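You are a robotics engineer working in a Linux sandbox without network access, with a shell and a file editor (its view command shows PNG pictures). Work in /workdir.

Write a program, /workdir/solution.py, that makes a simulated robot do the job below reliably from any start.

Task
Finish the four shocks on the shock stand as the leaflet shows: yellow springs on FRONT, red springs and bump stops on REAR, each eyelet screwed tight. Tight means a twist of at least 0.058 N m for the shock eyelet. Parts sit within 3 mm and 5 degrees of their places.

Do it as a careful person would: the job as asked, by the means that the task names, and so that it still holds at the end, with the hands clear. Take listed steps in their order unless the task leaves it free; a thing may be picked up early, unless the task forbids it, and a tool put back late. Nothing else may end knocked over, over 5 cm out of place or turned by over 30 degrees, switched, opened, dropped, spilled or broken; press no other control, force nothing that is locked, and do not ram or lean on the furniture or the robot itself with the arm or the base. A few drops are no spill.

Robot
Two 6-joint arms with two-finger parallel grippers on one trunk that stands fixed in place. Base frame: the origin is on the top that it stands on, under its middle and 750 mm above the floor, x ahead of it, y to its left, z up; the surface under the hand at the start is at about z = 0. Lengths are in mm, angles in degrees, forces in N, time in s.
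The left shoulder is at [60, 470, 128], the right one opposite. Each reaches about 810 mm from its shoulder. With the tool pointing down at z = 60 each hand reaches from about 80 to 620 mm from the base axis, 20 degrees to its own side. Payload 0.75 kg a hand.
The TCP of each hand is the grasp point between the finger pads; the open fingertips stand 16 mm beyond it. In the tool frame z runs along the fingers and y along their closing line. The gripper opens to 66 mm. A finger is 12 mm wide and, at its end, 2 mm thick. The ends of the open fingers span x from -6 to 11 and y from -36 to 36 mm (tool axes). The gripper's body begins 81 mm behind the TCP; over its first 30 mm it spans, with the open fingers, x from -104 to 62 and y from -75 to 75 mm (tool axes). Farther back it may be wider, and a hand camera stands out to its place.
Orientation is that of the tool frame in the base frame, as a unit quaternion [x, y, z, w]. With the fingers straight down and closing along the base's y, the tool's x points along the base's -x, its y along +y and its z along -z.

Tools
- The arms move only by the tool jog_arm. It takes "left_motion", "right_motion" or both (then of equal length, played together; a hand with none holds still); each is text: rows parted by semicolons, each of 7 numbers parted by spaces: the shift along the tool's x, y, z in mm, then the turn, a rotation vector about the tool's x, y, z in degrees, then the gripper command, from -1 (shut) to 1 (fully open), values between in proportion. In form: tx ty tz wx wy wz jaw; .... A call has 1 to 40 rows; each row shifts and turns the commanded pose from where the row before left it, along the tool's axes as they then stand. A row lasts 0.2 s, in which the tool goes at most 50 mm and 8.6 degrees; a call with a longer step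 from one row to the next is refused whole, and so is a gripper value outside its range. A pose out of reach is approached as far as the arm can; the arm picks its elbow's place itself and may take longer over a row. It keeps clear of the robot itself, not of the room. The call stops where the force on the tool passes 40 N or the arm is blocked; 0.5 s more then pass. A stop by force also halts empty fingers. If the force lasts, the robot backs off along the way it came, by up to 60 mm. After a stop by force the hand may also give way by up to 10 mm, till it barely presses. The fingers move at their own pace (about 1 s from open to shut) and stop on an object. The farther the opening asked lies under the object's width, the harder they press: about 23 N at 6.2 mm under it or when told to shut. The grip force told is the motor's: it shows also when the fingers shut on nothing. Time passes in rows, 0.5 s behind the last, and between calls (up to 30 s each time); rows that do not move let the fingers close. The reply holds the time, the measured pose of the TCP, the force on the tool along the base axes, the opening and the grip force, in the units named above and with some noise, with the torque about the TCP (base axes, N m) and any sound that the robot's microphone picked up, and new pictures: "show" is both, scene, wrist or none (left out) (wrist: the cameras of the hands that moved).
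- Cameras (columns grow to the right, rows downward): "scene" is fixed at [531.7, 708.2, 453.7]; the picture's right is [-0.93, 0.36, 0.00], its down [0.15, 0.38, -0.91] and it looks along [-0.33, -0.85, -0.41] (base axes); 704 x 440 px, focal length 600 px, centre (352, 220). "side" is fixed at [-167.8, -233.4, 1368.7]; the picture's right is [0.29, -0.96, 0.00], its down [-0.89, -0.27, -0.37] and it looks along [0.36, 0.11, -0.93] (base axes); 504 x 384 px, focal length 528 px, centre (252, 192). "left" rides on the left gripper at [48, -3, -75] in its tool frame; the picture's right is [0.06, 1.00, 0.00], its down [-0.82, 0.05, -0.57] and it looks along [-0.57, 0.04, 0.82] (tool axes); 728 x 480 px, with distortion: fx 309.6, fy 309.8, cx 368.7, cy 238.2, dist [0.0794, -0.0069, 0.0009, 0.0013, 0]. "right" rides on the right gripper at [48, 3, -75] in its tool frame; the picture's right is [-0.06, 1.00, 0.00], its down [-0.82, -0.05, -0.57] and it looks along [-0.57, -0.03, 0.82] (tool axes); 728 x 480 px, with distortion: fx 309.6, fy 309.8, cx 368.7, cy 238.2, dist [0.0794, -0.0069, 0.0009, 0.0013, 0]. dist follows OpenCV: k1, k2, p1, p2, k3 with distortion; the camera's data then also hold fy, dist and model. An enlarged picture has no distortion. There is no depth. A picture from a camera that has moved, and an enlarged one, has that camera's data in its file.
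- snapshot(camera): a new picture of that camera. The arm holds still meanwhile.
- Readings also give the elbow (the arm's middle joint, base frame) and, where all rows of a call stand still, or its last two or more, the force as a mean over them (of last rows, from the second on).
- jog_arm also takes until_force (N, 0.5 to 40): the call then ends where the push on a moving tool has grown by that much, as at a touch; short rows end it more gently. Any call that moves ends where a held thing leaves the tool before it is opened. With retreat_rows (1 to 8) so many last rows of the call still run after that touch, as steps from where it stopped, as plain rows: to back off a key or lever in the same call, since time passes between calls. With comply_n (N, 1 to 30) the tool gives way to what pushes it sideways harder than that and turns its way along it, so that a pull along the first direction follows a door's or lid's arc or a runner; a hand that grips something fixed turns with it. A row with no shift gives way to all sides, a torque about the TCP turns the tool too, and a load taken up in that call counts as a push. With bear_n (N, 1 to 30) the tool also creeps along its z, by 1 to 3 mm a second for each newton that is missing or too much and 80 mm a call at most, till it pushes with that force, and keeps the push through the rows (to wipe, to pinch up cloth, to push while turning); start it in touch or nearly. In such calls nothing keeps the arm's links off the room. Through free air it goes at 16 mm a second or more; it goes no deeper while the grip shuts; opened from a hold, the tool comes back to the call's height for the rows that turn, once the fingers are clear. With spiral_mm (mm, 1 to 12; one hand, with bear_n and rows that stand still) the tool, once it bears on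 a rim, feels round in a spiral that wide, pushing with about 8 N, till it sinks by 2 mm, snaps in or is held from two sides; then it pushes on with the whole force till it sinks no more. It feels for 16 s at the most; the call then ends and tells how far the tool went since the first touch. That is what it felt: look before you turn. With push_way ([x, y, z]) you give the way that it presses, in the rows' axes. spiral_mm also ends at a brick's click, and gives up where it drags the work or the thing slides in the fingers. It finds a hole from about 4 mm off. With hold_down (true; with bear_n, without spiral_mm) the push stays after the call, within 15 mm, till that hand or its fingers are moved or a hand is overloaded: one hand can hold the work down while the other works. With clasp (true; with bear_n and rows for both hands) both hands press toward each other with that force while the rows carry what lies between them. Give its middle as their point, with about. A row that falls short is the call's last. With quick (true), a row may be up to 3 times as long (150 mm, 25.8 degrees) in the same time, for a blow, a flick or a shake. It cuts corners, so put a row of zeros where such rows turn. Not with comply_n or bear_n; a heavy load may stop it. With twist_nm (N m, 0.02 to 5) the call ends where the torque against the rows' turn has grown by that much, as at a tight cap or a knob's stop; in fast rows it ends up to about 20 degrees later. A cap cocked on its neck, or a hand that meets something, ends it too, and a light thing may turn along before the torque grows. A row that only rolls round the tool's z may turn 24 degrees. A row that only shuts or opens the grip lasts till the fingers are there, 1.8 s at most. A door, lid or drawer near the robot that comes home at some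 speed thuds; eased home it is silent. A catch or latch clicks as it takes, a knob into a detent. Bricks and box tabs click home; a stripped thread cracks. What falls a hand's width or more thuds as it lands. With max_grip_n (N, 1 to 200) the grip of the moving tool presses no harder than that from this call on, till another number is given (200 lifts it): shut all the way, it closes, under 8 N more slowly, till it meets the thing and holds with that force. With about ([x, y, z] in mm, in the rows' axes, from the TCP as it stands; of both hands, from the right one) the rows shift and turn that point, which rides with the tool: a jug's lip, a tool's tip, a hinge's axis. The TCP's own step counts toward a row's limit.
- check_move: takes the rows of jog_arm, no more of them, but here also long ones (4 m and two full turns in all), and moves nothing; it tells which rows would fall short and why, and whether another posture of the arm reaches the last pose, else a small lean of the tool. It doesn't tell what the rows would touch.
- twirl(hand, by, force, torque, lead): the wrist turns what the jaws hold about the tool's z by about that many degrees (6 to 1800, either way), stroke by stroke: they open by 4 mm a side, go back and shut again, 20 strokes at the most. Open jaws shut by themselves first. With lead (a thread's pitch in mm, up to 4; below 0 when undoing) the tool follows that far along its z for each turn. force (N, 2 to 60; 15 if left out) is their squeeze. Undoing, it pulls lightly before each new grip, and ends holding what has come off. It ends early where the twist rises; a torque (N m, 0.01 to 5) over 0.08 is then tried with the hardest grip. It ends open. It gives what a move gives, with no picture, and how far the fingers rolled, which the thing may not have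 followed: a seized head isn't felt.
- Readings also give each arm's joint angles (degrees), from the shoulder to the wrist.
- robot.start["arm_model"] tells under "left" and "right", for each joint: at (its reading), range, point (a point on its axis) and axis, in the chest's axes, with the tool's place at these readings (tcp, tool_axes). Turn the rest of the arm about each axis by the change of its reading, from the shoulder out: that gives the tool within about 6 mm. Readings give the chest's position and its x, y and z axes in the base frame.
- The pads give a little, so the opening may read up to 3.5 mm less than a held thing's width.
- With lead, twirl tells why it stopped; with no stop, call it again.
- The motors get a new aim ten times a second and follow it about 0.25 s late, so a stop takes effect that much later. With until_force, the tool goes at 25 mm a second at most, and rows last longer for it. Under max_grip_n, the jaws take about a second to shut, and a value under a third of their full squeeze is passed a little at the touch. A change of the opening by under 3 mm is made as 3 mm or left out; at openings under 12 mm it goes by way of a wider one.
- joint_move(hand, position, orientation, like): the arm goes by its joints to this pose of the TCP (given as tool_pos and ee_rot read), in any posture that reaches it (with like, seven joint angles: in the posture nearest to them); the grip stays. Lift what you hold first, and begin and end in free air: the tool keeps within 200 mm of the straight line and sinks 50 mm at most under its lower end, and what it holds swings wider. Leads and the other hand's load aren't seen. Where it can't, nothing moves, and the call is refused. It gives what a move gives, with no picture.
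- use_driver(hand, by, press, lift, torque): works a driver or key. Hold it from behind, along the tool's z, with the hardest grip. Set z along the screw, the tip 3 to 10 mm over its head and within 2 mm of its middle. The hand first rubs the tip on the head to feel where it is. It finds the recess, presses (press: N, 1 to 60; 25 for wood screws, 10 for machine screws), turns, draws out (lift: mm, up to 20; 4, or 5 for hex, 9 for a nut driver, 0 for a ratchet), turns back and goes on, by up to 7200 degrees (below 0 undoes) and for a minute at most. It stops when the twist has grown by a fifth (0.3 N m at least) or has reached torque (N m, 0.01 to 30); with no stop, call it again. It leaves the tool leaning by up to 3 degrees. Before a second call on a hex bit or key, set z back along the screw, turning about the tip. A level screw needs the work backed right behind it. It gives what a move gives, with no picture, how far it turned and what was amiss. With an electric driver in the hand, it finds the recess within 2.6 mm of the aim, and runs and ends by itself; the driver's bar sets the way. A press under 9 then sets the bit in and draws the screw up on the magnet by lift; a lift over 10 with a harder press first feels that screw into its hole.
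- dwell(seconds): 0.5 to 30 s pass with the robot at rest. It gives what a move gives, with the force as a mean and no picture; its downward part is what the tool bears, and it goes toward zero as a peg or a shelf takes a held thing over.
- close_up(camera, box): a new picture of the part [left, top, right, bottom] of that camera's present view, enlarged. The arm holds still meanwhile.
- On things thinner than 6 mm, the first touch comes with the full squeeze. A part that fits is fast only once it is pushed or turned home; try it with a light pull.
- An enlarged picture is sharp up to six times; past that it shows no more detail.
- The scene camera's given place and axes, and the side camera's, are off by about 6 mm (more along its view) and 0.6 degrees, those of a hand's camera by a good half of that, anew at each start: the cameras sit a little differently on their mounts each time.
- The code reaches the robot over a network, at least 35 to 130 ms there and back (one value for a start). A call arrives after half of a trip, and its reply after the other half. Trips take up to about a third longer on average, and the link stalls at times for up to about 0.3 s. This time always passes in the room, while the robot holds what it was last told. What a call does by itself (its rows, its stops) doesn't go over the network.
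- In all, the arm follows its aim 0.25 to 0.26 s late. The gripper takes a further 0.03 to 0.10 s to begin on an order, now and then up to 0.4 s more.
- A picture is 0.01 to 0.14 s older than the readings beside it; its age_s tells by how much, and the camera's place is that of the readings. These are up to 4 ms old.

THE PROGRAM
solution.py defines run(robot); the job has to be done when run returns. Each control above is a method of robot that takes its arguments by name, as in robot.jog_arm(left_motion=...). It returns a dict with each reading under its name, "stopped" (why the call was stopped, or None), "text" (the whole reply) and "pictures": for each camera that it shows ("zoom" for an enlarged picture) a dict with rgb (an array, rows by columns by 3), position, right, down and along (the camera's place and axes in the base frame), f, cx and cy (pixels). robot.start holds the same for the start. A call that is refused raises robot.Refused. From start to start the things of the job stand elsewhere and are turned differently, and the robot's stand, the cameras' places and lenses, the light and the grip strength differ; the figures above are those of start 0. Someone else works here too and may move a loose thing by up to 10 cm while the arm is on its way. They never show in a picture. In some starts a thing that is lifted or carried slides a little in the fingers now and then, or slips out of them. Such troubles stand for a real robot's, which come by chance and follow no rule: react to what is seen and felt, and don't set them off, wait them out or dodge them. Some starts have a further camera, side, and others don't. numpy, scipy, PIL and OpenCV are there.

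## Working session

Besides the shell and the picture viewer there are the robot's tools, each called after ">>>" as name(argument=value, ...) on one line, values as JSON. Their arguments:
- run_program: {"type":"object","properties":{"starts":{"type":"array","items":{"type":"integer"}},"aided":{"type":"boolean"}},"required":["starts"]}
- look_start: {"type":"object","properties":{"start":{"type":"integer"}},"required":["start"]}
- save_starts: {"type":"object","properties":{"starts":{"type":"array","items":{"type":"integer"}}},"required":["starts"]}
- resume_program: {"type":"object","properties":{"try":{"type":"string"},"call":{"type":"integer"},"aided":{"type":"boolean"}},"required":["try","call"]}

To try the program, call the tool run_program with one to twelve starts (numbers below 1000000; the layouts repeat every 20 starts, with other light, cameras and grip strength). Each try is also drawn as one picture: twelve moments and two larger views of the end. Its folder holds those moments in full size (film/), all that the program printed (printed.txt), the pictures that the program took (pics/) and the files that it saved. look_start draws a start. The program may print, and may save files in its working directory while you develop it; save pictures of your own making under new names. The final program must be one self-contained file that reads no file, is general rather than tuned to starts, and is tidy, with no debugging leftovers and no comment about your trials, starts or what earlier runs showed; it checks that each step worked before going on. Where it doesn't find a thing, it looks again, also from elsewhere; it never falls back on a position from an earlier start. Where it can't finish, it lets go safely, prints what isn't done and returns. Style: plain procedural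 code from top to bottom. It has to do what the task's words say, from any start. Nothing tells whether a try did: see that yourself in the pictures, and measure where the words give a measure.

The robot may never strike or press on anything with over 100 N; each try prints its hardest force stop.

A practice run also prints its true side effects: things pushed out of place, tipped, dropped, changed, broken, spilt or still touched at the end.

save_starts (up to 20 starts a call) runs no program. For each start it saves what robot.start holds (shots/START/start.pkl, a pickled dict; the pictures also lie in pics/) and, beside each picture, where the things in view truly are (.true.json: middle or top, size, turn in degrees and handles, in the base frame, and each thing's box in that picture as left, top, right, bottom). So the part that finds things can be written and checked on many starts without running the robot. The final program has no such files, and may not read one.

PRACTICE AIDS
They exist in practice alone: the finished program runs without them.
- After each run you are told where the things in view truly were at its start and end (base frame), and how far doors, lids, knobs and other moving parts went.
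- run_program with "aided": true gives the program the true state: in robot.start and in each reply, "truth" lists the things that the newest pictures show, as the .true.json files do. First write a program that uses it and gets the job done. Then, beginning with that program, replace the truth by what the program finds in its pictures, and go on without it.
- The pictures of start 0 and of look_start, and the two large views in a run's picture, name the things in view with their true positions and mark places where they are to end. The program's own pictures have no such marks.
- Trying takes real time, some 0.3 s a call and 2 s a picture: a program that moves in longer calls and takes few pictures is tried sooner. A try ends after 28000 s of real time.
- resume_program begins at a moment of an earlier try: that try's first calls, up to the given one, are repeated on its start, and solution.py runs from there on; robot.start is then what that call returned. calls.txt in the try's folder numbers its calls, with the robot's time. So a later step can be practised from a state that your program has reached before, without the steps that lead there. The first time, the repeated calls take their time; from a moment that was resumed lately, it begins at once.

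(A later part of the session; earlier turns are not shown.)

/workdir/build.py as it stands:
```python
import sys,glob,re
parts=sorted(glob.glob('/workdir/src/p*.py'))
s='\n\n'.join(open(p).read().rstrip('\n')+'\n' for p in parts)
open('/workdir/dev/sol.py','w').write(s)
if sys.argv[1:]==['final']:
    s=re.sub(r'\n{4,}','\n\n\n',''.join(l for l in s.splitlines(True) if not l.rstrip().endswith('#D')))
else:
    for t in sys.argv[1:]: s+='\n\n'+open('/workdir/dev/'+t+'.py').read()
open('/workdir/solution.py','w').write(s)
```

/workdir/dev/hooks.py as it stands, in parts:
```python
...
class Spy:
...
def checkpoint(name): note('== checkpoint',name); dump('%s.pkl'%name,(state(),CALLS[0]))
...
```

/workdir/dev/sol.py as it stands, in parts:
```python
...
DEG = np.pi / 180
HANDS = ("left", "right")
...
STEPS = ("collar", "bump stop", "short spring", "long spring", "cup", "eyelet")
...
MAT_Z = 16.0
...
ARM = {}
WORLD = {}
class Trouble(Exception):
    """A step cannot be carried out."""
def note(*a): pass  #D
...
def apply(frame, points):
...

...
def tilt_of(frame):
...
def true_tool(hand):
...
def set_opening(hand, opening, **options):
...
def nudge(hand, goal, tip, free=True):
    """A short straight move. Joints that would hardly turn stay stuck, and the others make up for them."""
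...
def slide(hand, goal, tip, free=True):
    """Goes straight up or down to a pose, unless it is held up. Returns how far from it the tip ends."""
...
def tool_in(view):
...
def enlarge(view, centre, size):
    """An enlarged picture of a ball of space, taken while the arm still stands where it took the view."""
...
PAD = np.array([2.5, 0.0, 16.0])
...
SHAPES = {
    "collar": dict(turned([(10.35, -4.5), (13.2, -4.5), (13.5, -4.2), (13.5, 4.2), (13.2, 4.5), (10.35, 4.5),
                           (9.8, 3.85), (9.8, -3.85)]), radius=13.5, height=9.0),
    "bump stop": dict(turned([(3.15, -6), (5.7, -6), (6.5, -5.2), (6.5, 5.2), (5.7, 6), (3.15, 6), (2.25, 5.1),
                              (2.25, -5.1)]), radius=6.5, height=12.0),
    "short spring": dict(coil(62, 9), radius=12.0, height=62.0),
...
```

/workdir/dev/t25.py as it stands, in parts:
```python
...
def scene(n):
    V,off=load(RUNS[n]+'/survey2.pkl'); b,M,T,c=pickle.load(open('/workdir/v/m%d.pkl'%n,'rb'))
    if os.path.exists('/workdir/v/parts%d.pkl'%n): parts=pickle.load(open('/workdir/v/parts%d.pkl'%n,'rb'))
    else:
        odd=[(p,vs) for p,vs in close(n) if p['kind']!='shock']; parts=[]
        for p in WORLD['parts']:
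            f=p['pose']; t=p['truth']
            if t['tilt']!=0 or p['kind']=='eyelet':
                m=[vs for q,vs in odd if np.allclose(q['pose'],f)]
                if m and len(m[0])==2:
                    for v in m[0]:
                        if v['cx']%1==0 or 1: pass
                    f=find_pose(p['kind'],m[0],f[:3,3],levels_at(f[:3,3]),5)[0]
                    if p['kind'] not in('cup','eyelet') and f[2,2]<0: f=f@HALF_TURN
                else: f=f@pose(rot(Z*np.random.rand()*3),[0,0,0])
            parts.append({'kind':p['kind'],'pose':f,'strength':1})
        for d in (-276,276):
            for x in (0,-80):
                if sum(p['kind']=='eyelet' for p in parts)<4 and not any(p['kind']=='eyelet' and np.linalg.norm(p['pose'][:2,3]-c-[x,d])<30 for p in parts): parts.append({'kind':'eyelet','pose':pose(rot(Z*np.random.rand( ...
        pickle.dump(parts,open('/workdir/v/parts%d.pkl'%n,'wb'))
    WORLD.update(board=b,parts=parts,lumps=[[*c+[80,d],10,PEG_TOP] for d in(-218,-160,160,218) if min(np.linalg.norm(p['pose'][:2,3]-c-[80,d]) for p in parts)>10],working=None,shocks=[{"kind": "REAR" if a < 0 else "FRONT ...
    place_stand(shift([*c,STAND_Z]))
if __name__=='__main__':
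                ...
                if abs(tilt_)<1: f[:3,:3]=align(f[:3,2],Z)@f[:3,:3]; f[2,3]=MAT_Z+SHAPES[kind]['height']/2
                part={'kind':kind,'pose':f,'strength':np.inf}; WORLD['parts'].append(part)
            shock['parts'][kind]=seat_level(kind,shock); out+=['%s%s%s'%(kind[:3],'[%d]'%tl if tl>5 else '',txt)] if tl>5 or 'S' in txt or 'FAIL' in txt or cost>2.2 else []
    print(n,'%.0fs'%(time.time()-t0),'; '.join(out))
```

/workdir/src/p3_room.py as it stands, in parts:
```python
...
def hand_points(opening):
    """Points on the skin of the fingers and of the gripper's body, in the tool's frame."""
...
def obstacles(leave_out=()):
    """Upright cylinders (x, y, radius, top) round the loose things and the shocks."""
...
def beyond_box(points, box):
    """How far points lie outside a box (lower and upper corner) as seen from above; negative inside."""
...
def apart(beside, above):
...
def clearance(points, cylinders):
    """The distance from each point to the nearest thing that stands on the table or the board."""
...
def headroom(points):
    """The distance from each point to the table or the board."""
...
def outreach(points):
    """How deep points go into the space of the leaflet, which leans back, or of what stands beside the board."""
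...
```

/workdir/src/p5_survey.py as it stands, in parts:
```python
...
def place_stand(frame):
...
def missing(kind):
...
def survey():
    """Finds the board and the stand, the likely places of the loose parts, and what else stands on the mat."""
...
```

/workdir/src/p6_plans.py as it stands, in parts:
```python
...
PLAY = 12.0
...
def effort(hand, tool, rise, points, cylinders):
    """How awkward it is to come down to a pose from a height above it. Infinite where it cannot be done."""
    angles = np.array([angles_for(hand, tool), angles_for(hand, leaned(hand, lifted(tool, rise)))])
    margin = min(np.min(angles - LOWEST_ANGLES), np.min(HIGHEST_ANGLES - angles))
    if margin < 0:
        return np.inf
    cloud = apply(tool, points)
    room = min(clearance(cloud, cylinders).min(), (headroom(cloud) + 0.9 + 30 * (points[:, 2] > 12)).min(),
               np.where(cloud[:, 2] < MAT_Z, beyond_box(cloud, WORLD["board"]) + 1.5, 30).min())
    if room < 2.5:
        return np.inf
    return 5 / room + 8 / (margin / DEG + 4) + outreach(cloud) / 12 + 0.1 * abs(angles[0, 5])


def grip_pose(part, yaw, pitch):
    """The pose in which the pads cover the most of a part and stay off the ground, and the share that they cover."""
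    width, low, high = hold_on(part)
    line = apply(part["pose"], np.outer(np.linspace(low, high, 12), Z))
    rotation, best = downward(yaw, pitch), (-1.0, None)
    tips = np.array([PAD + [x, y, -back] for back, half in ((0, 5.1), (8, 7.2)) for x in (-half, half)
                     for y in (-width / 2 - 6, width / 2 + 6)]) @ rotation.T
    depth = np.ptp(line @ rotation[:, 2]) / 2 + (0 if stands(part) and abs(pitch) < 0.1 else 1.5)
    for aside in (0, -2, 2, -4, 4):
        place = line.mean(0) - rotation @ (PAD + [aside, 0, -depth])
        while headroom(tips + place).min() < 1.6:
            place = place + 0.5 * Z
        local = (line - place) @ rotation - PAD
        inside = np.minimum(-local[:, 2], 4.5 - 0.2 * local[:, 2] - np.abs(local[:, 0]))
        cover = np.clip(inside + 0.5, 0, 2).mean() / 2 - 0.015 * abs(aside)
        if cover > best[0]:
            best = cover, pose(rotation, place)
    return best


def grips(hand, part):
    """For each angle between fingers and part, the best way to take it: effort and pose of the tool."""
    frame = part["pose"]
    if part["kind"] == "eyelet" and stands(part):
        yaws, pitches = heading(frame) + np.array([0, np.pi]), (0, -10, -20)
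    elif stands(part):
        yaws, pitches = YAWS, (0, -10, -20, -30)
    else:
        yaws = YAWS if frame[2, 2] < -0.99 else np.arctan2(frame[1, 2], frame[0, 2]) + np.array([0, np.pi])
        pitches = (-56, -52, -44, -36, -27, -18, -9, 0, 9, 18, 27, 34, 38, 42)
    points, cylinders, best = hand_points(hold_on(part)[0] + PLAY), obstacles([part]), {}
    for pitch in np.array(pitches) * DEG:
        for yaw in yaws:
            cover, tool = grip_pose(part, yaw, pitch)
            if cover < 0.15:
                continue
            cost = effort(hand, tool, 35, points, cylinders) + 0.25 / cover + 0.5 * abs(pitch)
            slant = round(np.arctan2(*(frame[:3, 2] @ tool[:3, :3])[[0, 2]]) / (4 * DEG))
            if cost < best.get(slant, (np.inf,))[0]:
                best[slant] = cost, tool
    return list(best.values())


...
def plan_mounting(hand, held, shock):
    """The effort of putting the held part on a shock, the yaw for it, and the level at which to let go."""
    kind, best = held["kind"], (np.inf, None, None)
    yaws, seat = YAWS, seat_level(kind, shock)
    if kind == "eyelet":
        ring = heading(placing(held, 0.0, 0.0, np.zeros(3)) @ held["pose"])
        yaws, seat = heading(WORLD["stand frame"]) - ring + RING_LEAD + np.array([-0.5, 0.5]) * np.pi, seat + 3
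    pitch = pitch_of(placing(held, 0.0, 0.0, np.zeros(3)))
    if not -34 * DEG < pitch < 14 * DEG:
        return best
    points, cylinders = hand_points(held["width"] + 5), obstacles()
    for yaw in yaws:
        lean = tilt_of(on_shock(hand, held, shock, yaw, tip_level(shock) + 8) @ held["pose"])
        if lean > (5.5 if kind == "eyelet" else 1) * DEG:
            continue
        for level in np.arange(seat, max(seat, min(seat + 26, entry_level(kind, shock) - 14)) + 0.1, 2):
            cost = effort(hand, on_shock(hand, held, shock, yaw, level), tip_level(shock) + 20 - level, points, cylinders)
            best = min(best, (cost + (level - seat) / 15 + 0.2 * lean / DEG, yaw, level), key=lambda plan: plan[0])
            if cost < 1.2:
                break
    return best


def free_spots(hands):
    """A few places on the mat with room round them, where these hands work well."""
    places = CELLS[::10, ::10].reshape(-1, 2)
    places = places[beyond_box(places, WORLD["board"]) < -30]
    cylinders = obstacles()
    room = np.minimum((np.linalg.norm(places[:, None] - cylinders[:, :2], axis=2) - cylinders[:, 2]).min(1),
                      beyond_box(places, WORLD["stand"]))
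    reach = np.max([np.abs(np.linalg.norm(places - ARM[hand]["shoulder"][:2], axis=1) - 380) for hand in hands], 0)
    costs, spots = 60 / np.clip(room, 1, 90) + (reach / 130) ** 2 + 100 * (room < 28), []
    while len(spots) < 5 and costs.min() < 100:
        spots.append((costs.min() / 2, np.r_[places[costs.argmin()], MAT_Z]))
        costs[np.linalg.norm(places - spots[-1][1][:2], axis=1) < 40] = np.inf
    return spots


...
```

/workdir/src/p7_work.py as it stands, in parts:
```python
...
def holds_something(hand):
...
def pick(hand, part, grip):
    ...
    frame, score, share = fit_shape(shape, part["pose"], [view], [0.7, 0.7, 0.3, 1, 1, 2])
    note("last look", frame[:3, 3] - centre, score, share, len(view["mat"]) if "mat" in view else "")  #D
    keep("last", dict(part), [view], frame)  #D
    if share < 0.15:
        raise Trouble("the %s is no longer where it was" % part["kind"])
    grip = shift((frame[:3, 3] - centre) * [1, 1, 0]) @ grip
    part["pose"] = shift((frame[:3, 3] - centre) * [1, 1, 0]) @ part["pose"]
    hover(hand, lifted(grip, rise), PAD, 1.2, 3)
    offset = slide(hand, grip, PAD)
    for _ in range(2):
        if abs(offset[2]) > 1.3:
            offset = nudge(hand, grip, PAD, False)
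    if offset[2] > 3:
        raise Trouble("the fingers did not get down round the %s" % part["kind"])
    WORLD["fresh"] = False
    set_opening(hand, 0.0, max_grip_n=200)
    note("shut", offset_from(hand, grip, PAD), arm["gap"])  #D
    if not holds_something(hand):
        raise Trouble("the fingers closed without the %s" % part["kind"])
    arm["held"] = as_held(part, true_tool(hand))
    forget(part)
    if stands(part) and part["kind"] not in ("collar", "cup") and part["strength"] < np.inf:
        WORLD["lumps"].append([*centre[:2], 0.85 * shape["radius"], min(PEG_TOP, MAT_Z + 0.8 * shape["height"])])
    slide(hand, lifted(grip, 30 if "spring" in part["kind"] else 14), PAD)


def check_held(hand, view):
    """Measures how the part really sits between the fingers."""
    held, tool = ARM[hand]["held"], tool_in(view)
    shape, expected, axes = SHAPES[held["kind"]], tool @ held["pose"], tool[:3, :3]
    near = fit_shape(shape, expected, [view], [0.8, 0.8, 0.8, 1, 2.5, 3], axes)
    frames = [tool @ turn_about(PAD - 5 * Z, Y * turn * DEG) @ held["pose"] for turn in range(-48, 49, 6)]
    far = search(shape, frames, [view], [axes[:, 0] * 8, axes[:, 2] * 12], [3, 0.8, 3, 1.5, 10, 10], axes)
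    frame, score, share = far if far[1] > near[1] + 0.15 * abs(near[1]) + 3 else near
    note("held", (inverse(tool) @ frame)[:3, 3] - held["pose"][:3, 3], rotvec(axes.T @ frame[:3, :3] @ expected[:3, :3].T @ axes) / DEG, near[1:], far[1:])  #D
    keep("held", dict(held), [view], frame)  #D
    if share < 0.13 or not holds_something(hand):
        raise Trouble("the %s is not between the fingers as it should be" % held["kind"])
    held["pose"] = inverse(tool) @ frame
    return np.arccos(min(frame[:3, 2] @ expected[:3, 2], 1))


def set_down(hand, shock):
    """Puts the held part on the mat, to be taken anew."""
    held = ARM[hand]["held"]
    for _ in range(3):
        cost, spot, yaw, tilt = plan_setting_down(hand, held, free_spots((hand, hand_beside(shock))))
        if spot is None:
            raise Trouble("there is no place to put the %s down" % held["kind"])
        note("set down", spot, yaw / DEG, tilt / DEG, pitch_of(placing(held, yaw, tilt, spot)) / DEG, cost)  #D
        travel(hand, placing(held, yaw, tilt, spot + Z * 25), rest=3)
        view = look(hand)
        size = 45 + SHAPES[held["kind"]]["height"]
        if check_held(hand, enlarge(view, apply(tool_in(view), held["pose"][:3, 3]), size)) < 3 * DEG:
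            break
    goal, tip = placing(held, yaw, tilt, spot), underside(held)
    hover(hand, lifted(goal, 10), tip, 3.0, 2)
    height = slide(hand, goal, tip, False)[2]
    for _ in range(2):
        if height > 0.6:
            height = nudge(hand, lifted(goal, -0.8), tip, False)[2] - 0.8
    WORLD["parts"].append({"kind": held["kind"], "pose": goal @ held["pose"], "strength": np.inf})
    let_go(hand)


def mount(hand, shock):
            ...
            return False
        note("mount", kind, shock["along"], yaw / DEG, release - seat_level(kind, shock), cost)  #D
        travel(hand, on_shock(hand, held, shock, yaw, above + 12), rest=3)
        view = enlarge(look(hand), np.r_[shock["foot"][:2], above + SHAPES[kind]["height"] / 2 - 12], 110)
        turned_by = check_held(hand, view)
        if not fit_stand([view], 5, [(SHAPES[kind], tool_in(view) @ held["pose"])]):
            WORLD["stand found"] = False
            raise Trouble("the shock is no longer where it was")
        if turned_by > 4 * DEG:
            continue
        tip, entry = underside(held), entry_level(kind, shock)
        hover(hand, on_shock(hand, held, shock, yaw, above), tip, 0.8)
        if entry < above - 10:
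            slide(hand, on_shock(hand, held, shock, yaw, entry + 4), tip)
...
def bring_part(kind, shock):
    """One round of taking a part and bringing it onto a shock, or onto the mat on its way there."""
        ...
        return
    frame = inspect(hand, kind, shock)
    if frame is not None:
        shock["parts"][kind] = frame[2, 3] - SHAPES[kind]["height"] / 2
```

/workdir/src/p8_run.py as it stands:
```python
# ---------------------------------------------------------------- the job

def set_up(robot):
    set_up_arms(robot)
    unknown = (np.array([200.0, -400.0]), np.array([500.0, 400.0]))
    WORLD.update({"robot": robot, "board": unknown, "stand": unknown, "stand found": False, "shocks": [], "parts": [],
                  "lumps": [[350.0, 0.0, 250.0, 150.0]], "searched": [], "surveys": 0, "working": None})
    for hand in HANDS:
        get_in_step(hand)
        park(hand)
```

```bash
cd /workdir && python3 - <<'E'
s=open('src/p6_plans.py').read()
a=s.index('    room = min(clearance(cloud, cylinders).min(), (head'); b=s.index('def grip_pose')
s=s[:a]+'''    rooms = np.array([clearance(cloud, cylinders).min(), headroom(cloud[points[:, 2] < -14]).min(), 30.0])
    if cloud[:, 2].min() < MAT_Z - 1.5:
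        rooms[2] = 2 * apart(beyond_box(cloud, WORLD["board"]), cloud[:, 2] - MAT_Z).min()
    if rooms.min() < 2.5:
        return np.inf
    return np.sum([5, 3, 3] / rooms) + 8 / (margin / DEG + 4) + outreach(cloud) / 12 + 0.1 * abs(angles[0, 5])


'''+s[b:]
s=s.replace('''    tips = np.array([PAD + [x, y, -back] for back, half in ((0, 5.1), (8, 7.2)) for x in (-half, half)
                     for y in (-width / 2 - 6, width / 2 + 6)]) @ rotation.T
''','''    tips = np.array([PAD + [x * (5.3 + 0.26 * back), y * (width + PLAY) / 2, -back]
                     for back in (0, 3, 6, 9, 12, 16) for x in (-1, 1) for y in (-1, 1)]) @ rotation.T
''')
s=s.replace('''            slant = round(''','''            cost += sum(2.0 for failed in part["failed grips"] if np.abs(failed - tool)[:3, :3].max() < 0.3)
            slant = round(''')
s=s.replace('''    cylinders = obstacles()
    room = np.minimum(''','''    cylinders = np.vstack([obstacles(), [[*place, 25, 0] for place in WORLD["pegs"]]])
    room = np.minimum(''')
s=s.replace("if cost < 1.2:","if cost < 1.4:")
open('src/p6_plans.py','w').write(s)

s=open('src/p7_work.py').read()
s=s.replace('''    for _ in range(2):
        if abs(offset[2]) > 1.3:
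            offset = nudge(hand, grip, PAD, False)
    if offset[2] > 3:
        raise Trouble("the fingers did not get down round the %s" % part["kind"])
    WORLD["fresh"] = False
''','''    for _ in range(2):
        if abs(offset[2]) > 1.3 and arm["force"][2] < free + 10:
            offset = nudge(hand, grip, PAD, False)
    part["failed grips"].append(grip)
    if offset[2] > 3:
        raise Trouble("the fingers did not get down round the %s" % part["kind"])
''')
s=s.replace('''    offset = slide(hand, grip, PAD)
''','''    free = arm["force"][2]
    offset = slide(hand, grip, PAD, False)
''')
s=s.replace('''    if share < 0.13 or not holds_something(hand):
        raise Trouble("the %s is not between the fingers as it should be" % held["kind"])
    held["pose"]''','''    if not holds_something(hand):
        raise Trouble("the %s has slipped out of the fingers" % held["kind"])
    if share < 0.13:
        return None
    held["pose"]''')
s=s.replace('''    """Measures how the part really sits between the fingers."""''','''    """Measures how the part really sits between the fingers. Returns by how much it had turned, or None if unseen."""''')
s=s.replace('''        if check_held(hand, enlarge(view, apply(tool_in(view), held["pose"][:3, 3]), size)) < 3 * DEG:''','''        if (check_held(hand, enlarge(view, apply(tool_in(view), held["pose"][:3, 3]), size)) or 0) < 3 * DEG:''')
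s=s.replace('''        if turned_by > 4 * DEG:
''','''        if turned_by is None:
            return False
        if turned_by > 4 * DEG:
''')
s=s.replace('''    WORLD["parts"].append({"kind": held["kind"], "pose": goal @ held["pose"], "strength": np.inf})''','''    WORLD["parts"].append({"kind": held["kind"], "pose": goal @ held["pose"], "strength": np.inf, "seen": True,
                           "failed grips": []})''')
s=s.replace('''    if frame is not None:
        shock["parts"][kind] = frame[2, 3] - SHAPES[kind]["height"] / 2
''','''    if frame is None:
        WORLD["lost"].append((kind, shock["foot"]))
        raise Trouble("the %s has not stayed on the shock" % kind)
    shock["parts"][kind] = frame[2, 3] - SHAPES[kind]["height"] / 2


def recover(shock):
    """After a mishap, puts down what is still held, and opens fingers that have lost their part."""
    for hand in HANDS:
        arm = ARM[hand]
        if arm["held"] is not None and holds_something(hand):
            set_down(hand, shock)
        elif arm["opening"] == 0:
            if arm["held"] is not None:
                WORLD["lost"].append((arm["held"]["kind"], true_tool(hand)[:3, 3]))
            arm["held"] = None
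            set_opening(hand, 30.0)
''')
open('src/p7_work.py','w').write(s)
s=open('src/p8_run.py').read()
s=s.replace('''"searched": [], "surveys": 0, "working": None})''','''"leaflet": (515.0, -400.0, 400.0), "pegs": None,
                  "searched": [], "lost": [], "surveys": 0, "working": None})''')
open('src/p8_run.py','w').write(s)
s=open('dev/t25.py').read()
s=s.replace("    place_stand(","    WORLD.update(pegs=[p['pose'][:2,3] for p in parts if p['kind'] not in('cup','collar')],leaflet=(c[0]+175,c[1]-230,c[1]+230))\n    for p in parts: p['failed grips']=[]\n    place_stand(").replace("'strength':np.inf}","'strength':np.inf,'failed grips':[]}").replace("cost>2.2","cost>2.6")
open('dev/t25.py','w').write(s)
E
cat > dev/r1.py <<'E'
def work(steps):
    try:
        for kind in steps:
            for shock in sorted(missing(kind),key=lambda s:s['foot'][1]):
                for i in range(5):
                    if kind in shock['parts']: break
                    try: recover(shock); bring_part(kind,shock)
                    except Trouble as e: note('TROUBLE',e)
                else: raise Trouble('gave up')
                checkpoint('%s%d'%(kind.replace(' ',''),shock['along']))
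    except Exception: note(traceback.format_exc()); checkpoint('fail')
def run(robot):
    set_up(Spy(robot)); survey(); checkpoint('survey')
    note(np.array(WORLD['lumps']).tolist(),WORLD['leaflet'])
    work(STEPS[:5])
E
python3 build.py hooks r1; (python3 dev/t25.py 20 21 22 23 24 25 26 27 28 29 > v/o1.txt 2>&1 &  python3 dev/t25.py 30 31 32 33 34 35 36 37 38 39 > v/o2.txt 2>&1; wait; cat v/o1.txt v/o2.txt)
```

```text
20 17s 
21 23s eye[97] l42>S1.8(270,210 t0 p-56) l-10>M0.9/2
22 16s cup[42] r9>M1.9/0
23 16s 
24 28s col[39] l-18>S2.1(270,195 t4 p-53) l0>M1.5/2; eye[98] r0>S5.2(285,-165 t-97 p1) r42>S1.6(240,-150 t0 p-55) r-10>M0.9/3
25 29s col[44] r18>M2.2/8; cup[179] r34>S6.5(345,-255 t90 p-56) r38>S1.5(345,-255 t0 p-52) r0>M1.6/4; cup[67] l9>S1.8(240,105 t4 p-55) l-10>M1.9/4; eye[97] l42>S1.6(240,105 t0 p-56) l-10>M1.0/2
26 23s col[47] r-9>S1.9(240,-180 t4 p-53) r-30>M1.5/2; eye[98] r42>S1.9(240,-180 t4 p-52) r-10>M0.9/3
27 22s col[40] r-27>M2.3/14; col[43] l-9>S1.5(240,60 t0 p-52) l-10>M1.5/2; cup[66] r9>S1.9(345,-255 t4 p-53) r0>M1.6/4
28 19s col[51] r0>S2.2(240,0 t0 p-51) r-20>M2.2/6
29 16s 
30 18s 
31 29s eye[97] l9>S5.1(285,225 t-97 p10) l42>S1.7(330,210 t0 p-55) l-10>M0.9/2
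32 18s cup[41] l9>M1.9/0; eye[97] r34>S2.5(345,-255 t8 p-56) r-20>M0.9/3
33 33s col[47] r0>S2.5(240,-45 t0 p-47) r-20>M2.2/6; cup[66] l9>S1.9(240,180 t4 p-54) l0>M1.6/4; eye[97] r0>S5.0(285,-165 t97 p-1) r42>S1.7(240,-150 t0 p-55) r-10>M0.9/3
34 25s cup[179] l34>S6.1(315,225 t90 p-56) l38>S1.5(240,180 t0 p-52) l0>M1.6/4; eye[97] r42>S2.6(240,0 t0 p-56) r-10>M1.0/3
35 17s cup[90] FAIL [ 199.00  109.00   12.00]; eye[97] l38>S2.1(240,180 t4 p-56) l0>M0.8/2
36 23s col[41] r9>M1.8/0; cup[179] r34>S6.2(330,-180 t90 p-56) r38>S1.4(240,-150 t0 p-52) r-10>M1.9/4
37 16s 
38 21s col[56] r9>S1.6(240,-150 t0 p-47) r-10>M2.3/10; eye[97] l42>S1.7(240,180 t0 p-55) l0>M0.9/2
39 28s eye[97] l0>S5.2(285,120 t-97 p0) l42>S1.5(240,105 t0 p-55) l-10>M1.0/2
```

```bash
cd /workdir && cat > dev/t26.py <<'E'
from t25 import *
scene(35); p=[p for p in WORLD['parts'] if p['kind']=='cup' and tilt_of(p['pose'])>1][0]; print(p['pose'],WORLD['board'])
f=p['pose']; pts=hand_points(38); cyl=obstacles([p])
for yaw in np.arctan2(f[1,2],f[0,2])+np.array([0,np.pi]):
    for pitch in (-56,-44,-27,-9,0,9,27,42):
        c,T=grip_pose(p,yaw,pitch*DEG); cloud=apply(T,pts)
        print('%4.0f %3d cover %.2f low %.1f edge %.1f eff %.1f'%(yaw/DEG,pitch,c,cloud[:,2].min(),apart(beyond_box(cloud, WORLD["board"]), cloud[:, 2] - MAT_Z).min(),effort('left',T,35,pts,cyl)))
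E
python3 dev/t26.py
```

```text
[[  0.37  -0.02  -0.93 199.14]
 [ -0.93   0.01  -0.37 108.64]
 [  0.02   1.00  -0.01  12.03]
 [  0.00   0.00   0.00   1.00]] (array([ 208.00, -291.50]), array([ 491.00,  332.00]))
-158 -56 cover 0.00 low 16.0 edge 1.2 eff 2.2
-158 -44 cover 0.00 low 16.3 edge 1.9 eff 1.0
-158 -27 cover 0.00 low 17.7 edge 1.7 eff 0.9
-158  -9 cover 0.00 low 18.1 edge 2.1 eff 1.1
-158   0 cover 0.00 low 18.0 edge 2.0 eff 1.5
-158   9 cover 0.49 low 9.0 edge 0.7 eff inf
-158  27 cover 0.00 low 13.3 edge 1.3 eff inf
-158  42 cover 0.09 low 10.6 edge 1.6 eff inf
  22 -56 cover 0.61 low 9.0 edge -0.9 eff inf
  22 -44 cover 0.17 low 10.4 edge 0.0 eff inf
  22 -27 cover 0.00 low 13.3 edge 1.3 eff inf
  22  -9 cover 0.49 low 9.0 edge 0.7 eff inf
  22   0 cover 0.00 low 18.0 edge 2.0 eff 1.4
  22   9 cover 0.00 low 18.1 edge 2.1 eff 1.1
  22  27 cover 0.00 low 17.7 edge 1.7 eff 0.9
  22  42 cover 0.00 low 15.9 edge 1.6 eff inf
```

>>> run_program(starts=[0,1])

```text
start 0: the program ran to its end; ended at 236 s after 112 calls; force stops 0; side effects: shock collar is still touched; picture: runs/026_start0/film.png
truly, at the start (base frame, mm): preload collar middle [323.0, 152.0, 21.0], turned -65.0 degrees; short spring middle [430.0, 143.0, 47.0], turned -90.0 degrees; spring cup middle [465.0, 4.0, 22.0], turned -97.0 degrees; preload collar middle [512.0, -398.0, 5.0], turned 167.0 degrees; short spring middle [437.0, -215.0, 47.0], turned -131.0 degrees; spring cup middle [379.0, -405.0, 6.0], turned 147.0 degrees; preload collar middle [384.0, 96.0, 21.0], turned -44.0 degrees; long spring middle [430.0, 85.0, 54.0], turned -90.0 degrees; spring cup middle [213.0, 78.0, 22.0], turned -136.0 degrees; bump stop middle [448.0, 203.0, 22.0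], turned -176.0 degrees; preload collar middle [176.0, -328.0, 5.0], turned -117.0 degrees; long spring middle [430.0, -293.0, 54.0], turned -90.0 degrees; spring cup middle [343.0, -254.0, 22.0], turned 84.0 degrees; bump stop middle [430.0, -351.0, 22.0], turned -90.0 degrees; shock eyelet middle [270.0, 201.0, 30.0], turned -90.0 degrees; shock eyelet middle [270.0, -351.0, 30.0], turned -90.0 degrees
truly, at the end (base frame, mm): preload collar middle [323.0, 152.0, 21.0], turned -65.0 degrees; short spring middle [430.0, 143.0, 47.0], turned -90.0 degrees; spring cup middle [465.0, 4.0, 22.0], turned -97.0 degrees; preload collar middle [351.0, -158.0, 95.0], turned -88.0 degrees; short spring middle [437.0, -215.0, 47.0], turned -131.0 degrees; spring cup middle [379.0, -405.0, 6.0], turned 147.0 degrees; preload collar middle [384.0, 96.0, 21.0], turned -44.0 degrees; long spring middle [430.0, 85.0, 54.0], turned -90.0 degrees; spring cup middle [213.0, 78.0, 22.0], turned -136.0 degrees; bump stop middle [448.0, 203.0, 22.0], turned -176.0 degrees; preload collar middle [354.0, -159.0, 168.0], turned -176.0 degrees; long spring middle [430.0, -293.0, 54.0], turned -90.0 degrees; spring cup middle [343.0, -254.0, 22.0], turned 84.0 degrees; shock eyelet middle [270.0, 201.0, 30.0], turned -90.0 degrees; shock eyelet middle [270.0, -351.0, 30.0], turned -90.0 degrees; shock eyelet middle [350.0, 201.0, 30.0], turned -90.0 degrees

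start 1: the program ran to its end; ended at 1173 s after 533 calls; force stops 0; side effects: none; picture: runs/026_start1/film.png
truly, at the start (base frame, mm): preload collar middle [231.0, 224.0, 21.0], turned 145.0 degrees; short spring middle [430.0, 243.0, 47.0], turned -90.0 degrees; spring cup middle [237.0, -43.0, 22.0], turned -75.0 degrees; preload collar middle [286.0, -170.0, 21.0], turned 25.0 degrees; short spring middle [430.0, -135.0, 47.0], turned -90.0 degrees; spring cup middle [177.0, -112.0, 6.0], turned 143.0 degrees; preload collar middle [221.0, 45.0, 21.0], turned 100.0 degrees; long spring middle [408.0, 190.0, 54.0], turned -179.0 degrees; spring cup middle [253.0, 120.0, 22.0], turned 106.0 degrees; bump stop middle [430.0, 301.0, 22.0], turned -90.0 degrees; preload collar middle [207.0, -300.0, 5.0], turned -68.0 degrees; long spring middle [415.0, -176.0, 54.0], turned 122.0 degrees; spring cup middle [322.0, -282.0, 22.0], turned 21.0 degrees; bump stop middle [430.0, -251.0, 22.0], turned -90.0 degrees; shock eyelet middle [291.0, 306.0, 21.0], turned 30.0 degrees; shock eyelet middle [270.0, -251.0, 30.0], turned -90.0 degrees
truly, at the end (base frame, mm): preload collar middle [350.0, 53.0, 51.0], turned 129.0 degrees; short spring middle [430.0, 243.0, 47.0], turned -90.0 degrees; spring cup middle [237.0, -43.0, 22.0], turned -75.0 degrees; preload collar middle [350.0, -58.0, 95.0], turned -42.0 degrees; short spring middle [430.0, -135.0, 47.0], turned -90.0 degrees; spring cup middle [177.0, -112.0, 6.0], turned 143.0 degrees; preload collar middle [350.0, -3.0, 51.0], turned 174.0 degrees; long spring middle [408.0, 190.0, 54.0], turned -179.0 degrees; spring cup middle [253.0, 120.0, 22.0], turned 106.0 degrees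; bump stop middle [430.0, 301.0, 22.0], turned -90.0 degrees; preload collar middle [350.0, -59.0, 51.0], turned 102.0 degrees; long spring middle [415.0, -176.0, 54.0], turned 122.0 degrees; spring cup middle [322.0, -282.0, 22.0], turned 21.0 degrees; bump stop middle [430.0, -251.0, 22.0], turned -90.0 degrees; shock eyelet middle [291.0, 306.0, 21.0], turned 30.0 degrees; shock eyelet middle [270.0, -251.0, 30.0], turned -90.0 degrees
```

```bash
cd /workdir && cut -c1-170 runs/026_start0/log.txt | head -90
```

```text
  47   84 stand [ 3.56  6.98  0.03] [ 0.02 -0.02  0.04] 356.33 0.34
  47   88 == checkpoint survey
  47   88 [[430.1971610498608, -240.9075530851261, 10.0, 44.0]] (502.50 -288.00 454.50)
  53   99 examine collar [ 512.60 -402.95    4.50] [ 512.05 -403.10    4.35] 0.06 262.40 0.55
  53  101 grip right 3.13 -60.00 -20.00
  56  105 last look [ 0.05 -0.09  0.04] 153.62 0.61 
  57  106 hover [ 1.84 -1.09  0.74]
  58  108 hover [-0.88  0.98 -0.96]
  59  108 nudge [-0.45  0.84 -0.69] [ 0.00  1.28  0.10 -0.59 -0.94  0.00] [-0.01 -0.05  0.23  0.15 -0.34  0.07] [-1.10  0.00  3.10] 38.90
  60  109 shut [-0.15  1.24 -0.79] 25.40
  61  110 nudge [-0.77  0.48 -3.91] [ 0.00 -1.52 -0.60  0.21  1.92 -0.01] [ 0.01  0.48 -0.01  0.14 -0.11 -0.18] [ 0.20  0.20 -3.40] 25.40
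  61  111 mount collar -84.00 45.00 8.00 1.74
  64  118 held [-0.26  0.71  0.18] [-0.14 -0.05  0.47] (108.88 0.55) (114.95 0.57)
  64  118 stand [ 0.09  0.09  0.00] [ 0.02 -0.00 -0.01] 162.45 0.32
  65  121 hover [ 0.21 -0.70  0.06]
  66  122 nudge [ 0.15  0.56 -1.54] [ 0.00  0.74  1.59  0.12 -2.21  0.15] [ 0.04  0.11  0.19  0.01 -0.40  0.42] [-0.40 -0.40  0.90] 25.40
  67  124 nudge [ 0.10 -0.65  0.39] [ 0.00  0.59  1.51 -0.16 -1.99  0.00] [ 0.05 -0.07  0.01 -0.26  0.11  0.15] [ 0.20 -0.20  1.30] 25.40
  68  125 nudge [ 0.72 -0.66  1.64] [ 0.00  0.87  1.58  0.08 -2.49  0.00] [-0.06 -0.08 -0.24 -0.15  0.37  0.20] [ 1.00 -0.20  1.80] 25.40
  69  127 nudge [ 2.14  2.37  1.33] [ 0.00  0.97  1.74  0.20 -2.77  0.00] [-0.06  0.32 -0.63  0.24  0.05 -0.26] [ 0.30 -0.20  1.60] 25.40
  70  130 nudge [ 1.00  1.36  3.54] [ 0.00  0.53  1.82 -0.13 -2.08  0.00] [ 0.02 -0.18 -0.41  0.09  0.23 -0.28] [-0.10 -1.20  9.00] 25.40
  71  133 nudge [  1.99   2.06  10.61] [ 0.00  0.96  1.36 -0.16 -1.94  0.12] [ 0.02 -1.14 -0.35 -0.04  0.02 -0.03] [-3.00 -3.90 14.50] 25.40
  73  137 nudge [-1.42 -0.31 -1.94] [ 0.00 -1.15 -1.65  0.07  2.79  0.00] [ 0.06  0.10  0.18  0.15  0.04  0.01] [ 0.00  1.00 -2.70] 39.40
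  76  140 stand [-0.06  0.22 -0.01] [ 0.01 -0.00  0.24] 28.22 0.24
  76  140 on shock [ 0.02 -0.00 39.97] [-0.32 -0.08 -0.00] -17.00 0.14
  79  145 stand [-0.03 -0.14  0.02] [-0.00 -0.00  0.05] 58.02 0.23
  79  145 on shock [-0.09 -0.01 43.79] [-0.03 -0.15  0.00] -50.72 0.12
  79  145 TROUBLE the collar has not stayed on the shock
  85  156 examine collar [ 176.38 -333.05    4.50] [ 176.00 -333.02    4.37] 0.40 261.84 0.55
  85  157 grip right 4.22 180.00 -30.00
  89  166 last look [-0.25  0.19  0.06] 156.68 0.63 
  90  168 hover [ 2.74 -0.41  0.16]
  91  169 hover [ 1.59  1.53  0.11]
  92  170 hover [ 0.84  0.24 -0.38]
  93  172 nudge [ 0.97 -0.00  0.17] [ 0.00  1.81  0.72  0.36 -2.35 -0.88] [-0.01  0.05 -0.17 -0.14  0.07 -0.08] [ 0.20 -0.60  2.30] 39.40
  94  172 shut [ 1.00  0.23 -0.44] 25.90
  95  174 nudge [ 0.80  0.60  0.76] [ 0.00 -2.54 -0.72 -0.34  3.32  1.09] [ 0.08 -0.27 -0.04 -0.02 -0.08 -0.06] [ 0.30 -1.00 -2.50] 25.90
  95  174 mount collar -84.00 120.00 4.00 1.55
  98  180 held [ 0.59  0.74  0.23] [-0.05 -0.40  0.27] (116.65 0.62) (117.52 0.62)
  98  180 stand [-0.09  0.05 -0.00] [ 0.01 -0.00  0.10] 93.62 0.29
  99  182 hover [ 1.78 -1.54 -0.68]
 100  185 hover [ 0.49 -0.06  0.83]
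 101  186 nudge [ 0.32 -0.10  0.71] [ 0.00  0.68  1.63  0.35 -1.74 -1.48] [ 0.04 -0.08 -0.08 -0.18 -0.01  0.30] [ 1.00  0.70  0.60] 25.90
 102  188 nudge [ 0.28 -0.12  0.12] [ 0.00  0.75  1.69  0.42 -1.98 -1.46] [ 0.00 -0.02 -0.02 -0.10 -0.03 -0.03] [-0.30  0.40  1.80] 25.90
 103  189 nudge [-0.14 -0.51 -0.46] [ 0.00  0.79  1.54  0.46 -1.93 -1.20] [-0.03 -0.18  0.34  0.01 -0.33 -0.05] [ 0.40  0.60  1.70] 25.90
 104  191 nudge [-0.45  0.70  2.88] [ 0.00  1.04  1.09  0.47 -1.60 -1.26] [-0.03 -0.29 -0.05  0.29  0.17 -0.09] [ 0.00 -1.80  7.90] 25.90
 105  195 nudge [-1.00  1.27  9.22] [ 0.00  1.09  1.17  0.16 -1.78 -1.04] [-0.31 -0.81 -0.29  1.04  0.93 -0.25] [-3.00 -5.20 14.10] 26.20
 105  195 blocked
 106  197 nudge [-0.39  1.29 -2.18] [ 0.00 -0.72 -2.07 -1.19  2.67  1.94] [ 0.05  0.61 -0.34  0.28  0.35 -0.40] [-1.10  0.00 -2.30] 26.20
 107  199 nudge [-0.20  0.65 -3.44] [ 0.00 -1.47 -1.33 -0.80  1.76  1.87] [ 0.01  0.49  0.05  0.24 -0.09 -0.16] [ 0.70 -0.70 -2.40] 26.20
 108  200 nudge [ 0.02  0.54 -3.29] [ 0.00 -1.23 -1.84 -0.62  2.25  1.53] [-0.01  0.56 -0.08  0.20  0.07 -0.12] [-0.40  0.00 -1.70] 26.20
 109  202 nudge [-0.25 -0.77 -2.86] [ 0.00 -1.18 -1.84 -0.48  2.12  1.44] [ 0.02  0.42 -0.09 -0.20  0.28  0.36] [-0.10  0.20 -3.00] 26.20
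 109  202 mount collar -84.00 120.00 2.00 1.61
 112  206 held [-0.98  0.06 -3.65] [-0.40  5.33  4.70] (55.82 0.42) (98.20 0.59)
 112  206 stand [ 0.03  0.13 -0.00] [ 0.01  0.00  0.12] 99.88 0.30
 112  207 TROUBLE there is no place to put the collar down
 112  207 TROUBLE there is no place to put the collar down
 112  207 TROUBLE there is no place to put the collar down
 112  207 TROUBLE there is no place to put the collar down
 112  207 Traceback (most recent call last):
  File "solution.py", line 1700, in work
    else: raise Trouble('gave up')
          ^^^^^^^^^^^^^^^^^^^^^^^^
<run_path>.Trouble: gave up

 112  207 == checkpoint fail
```

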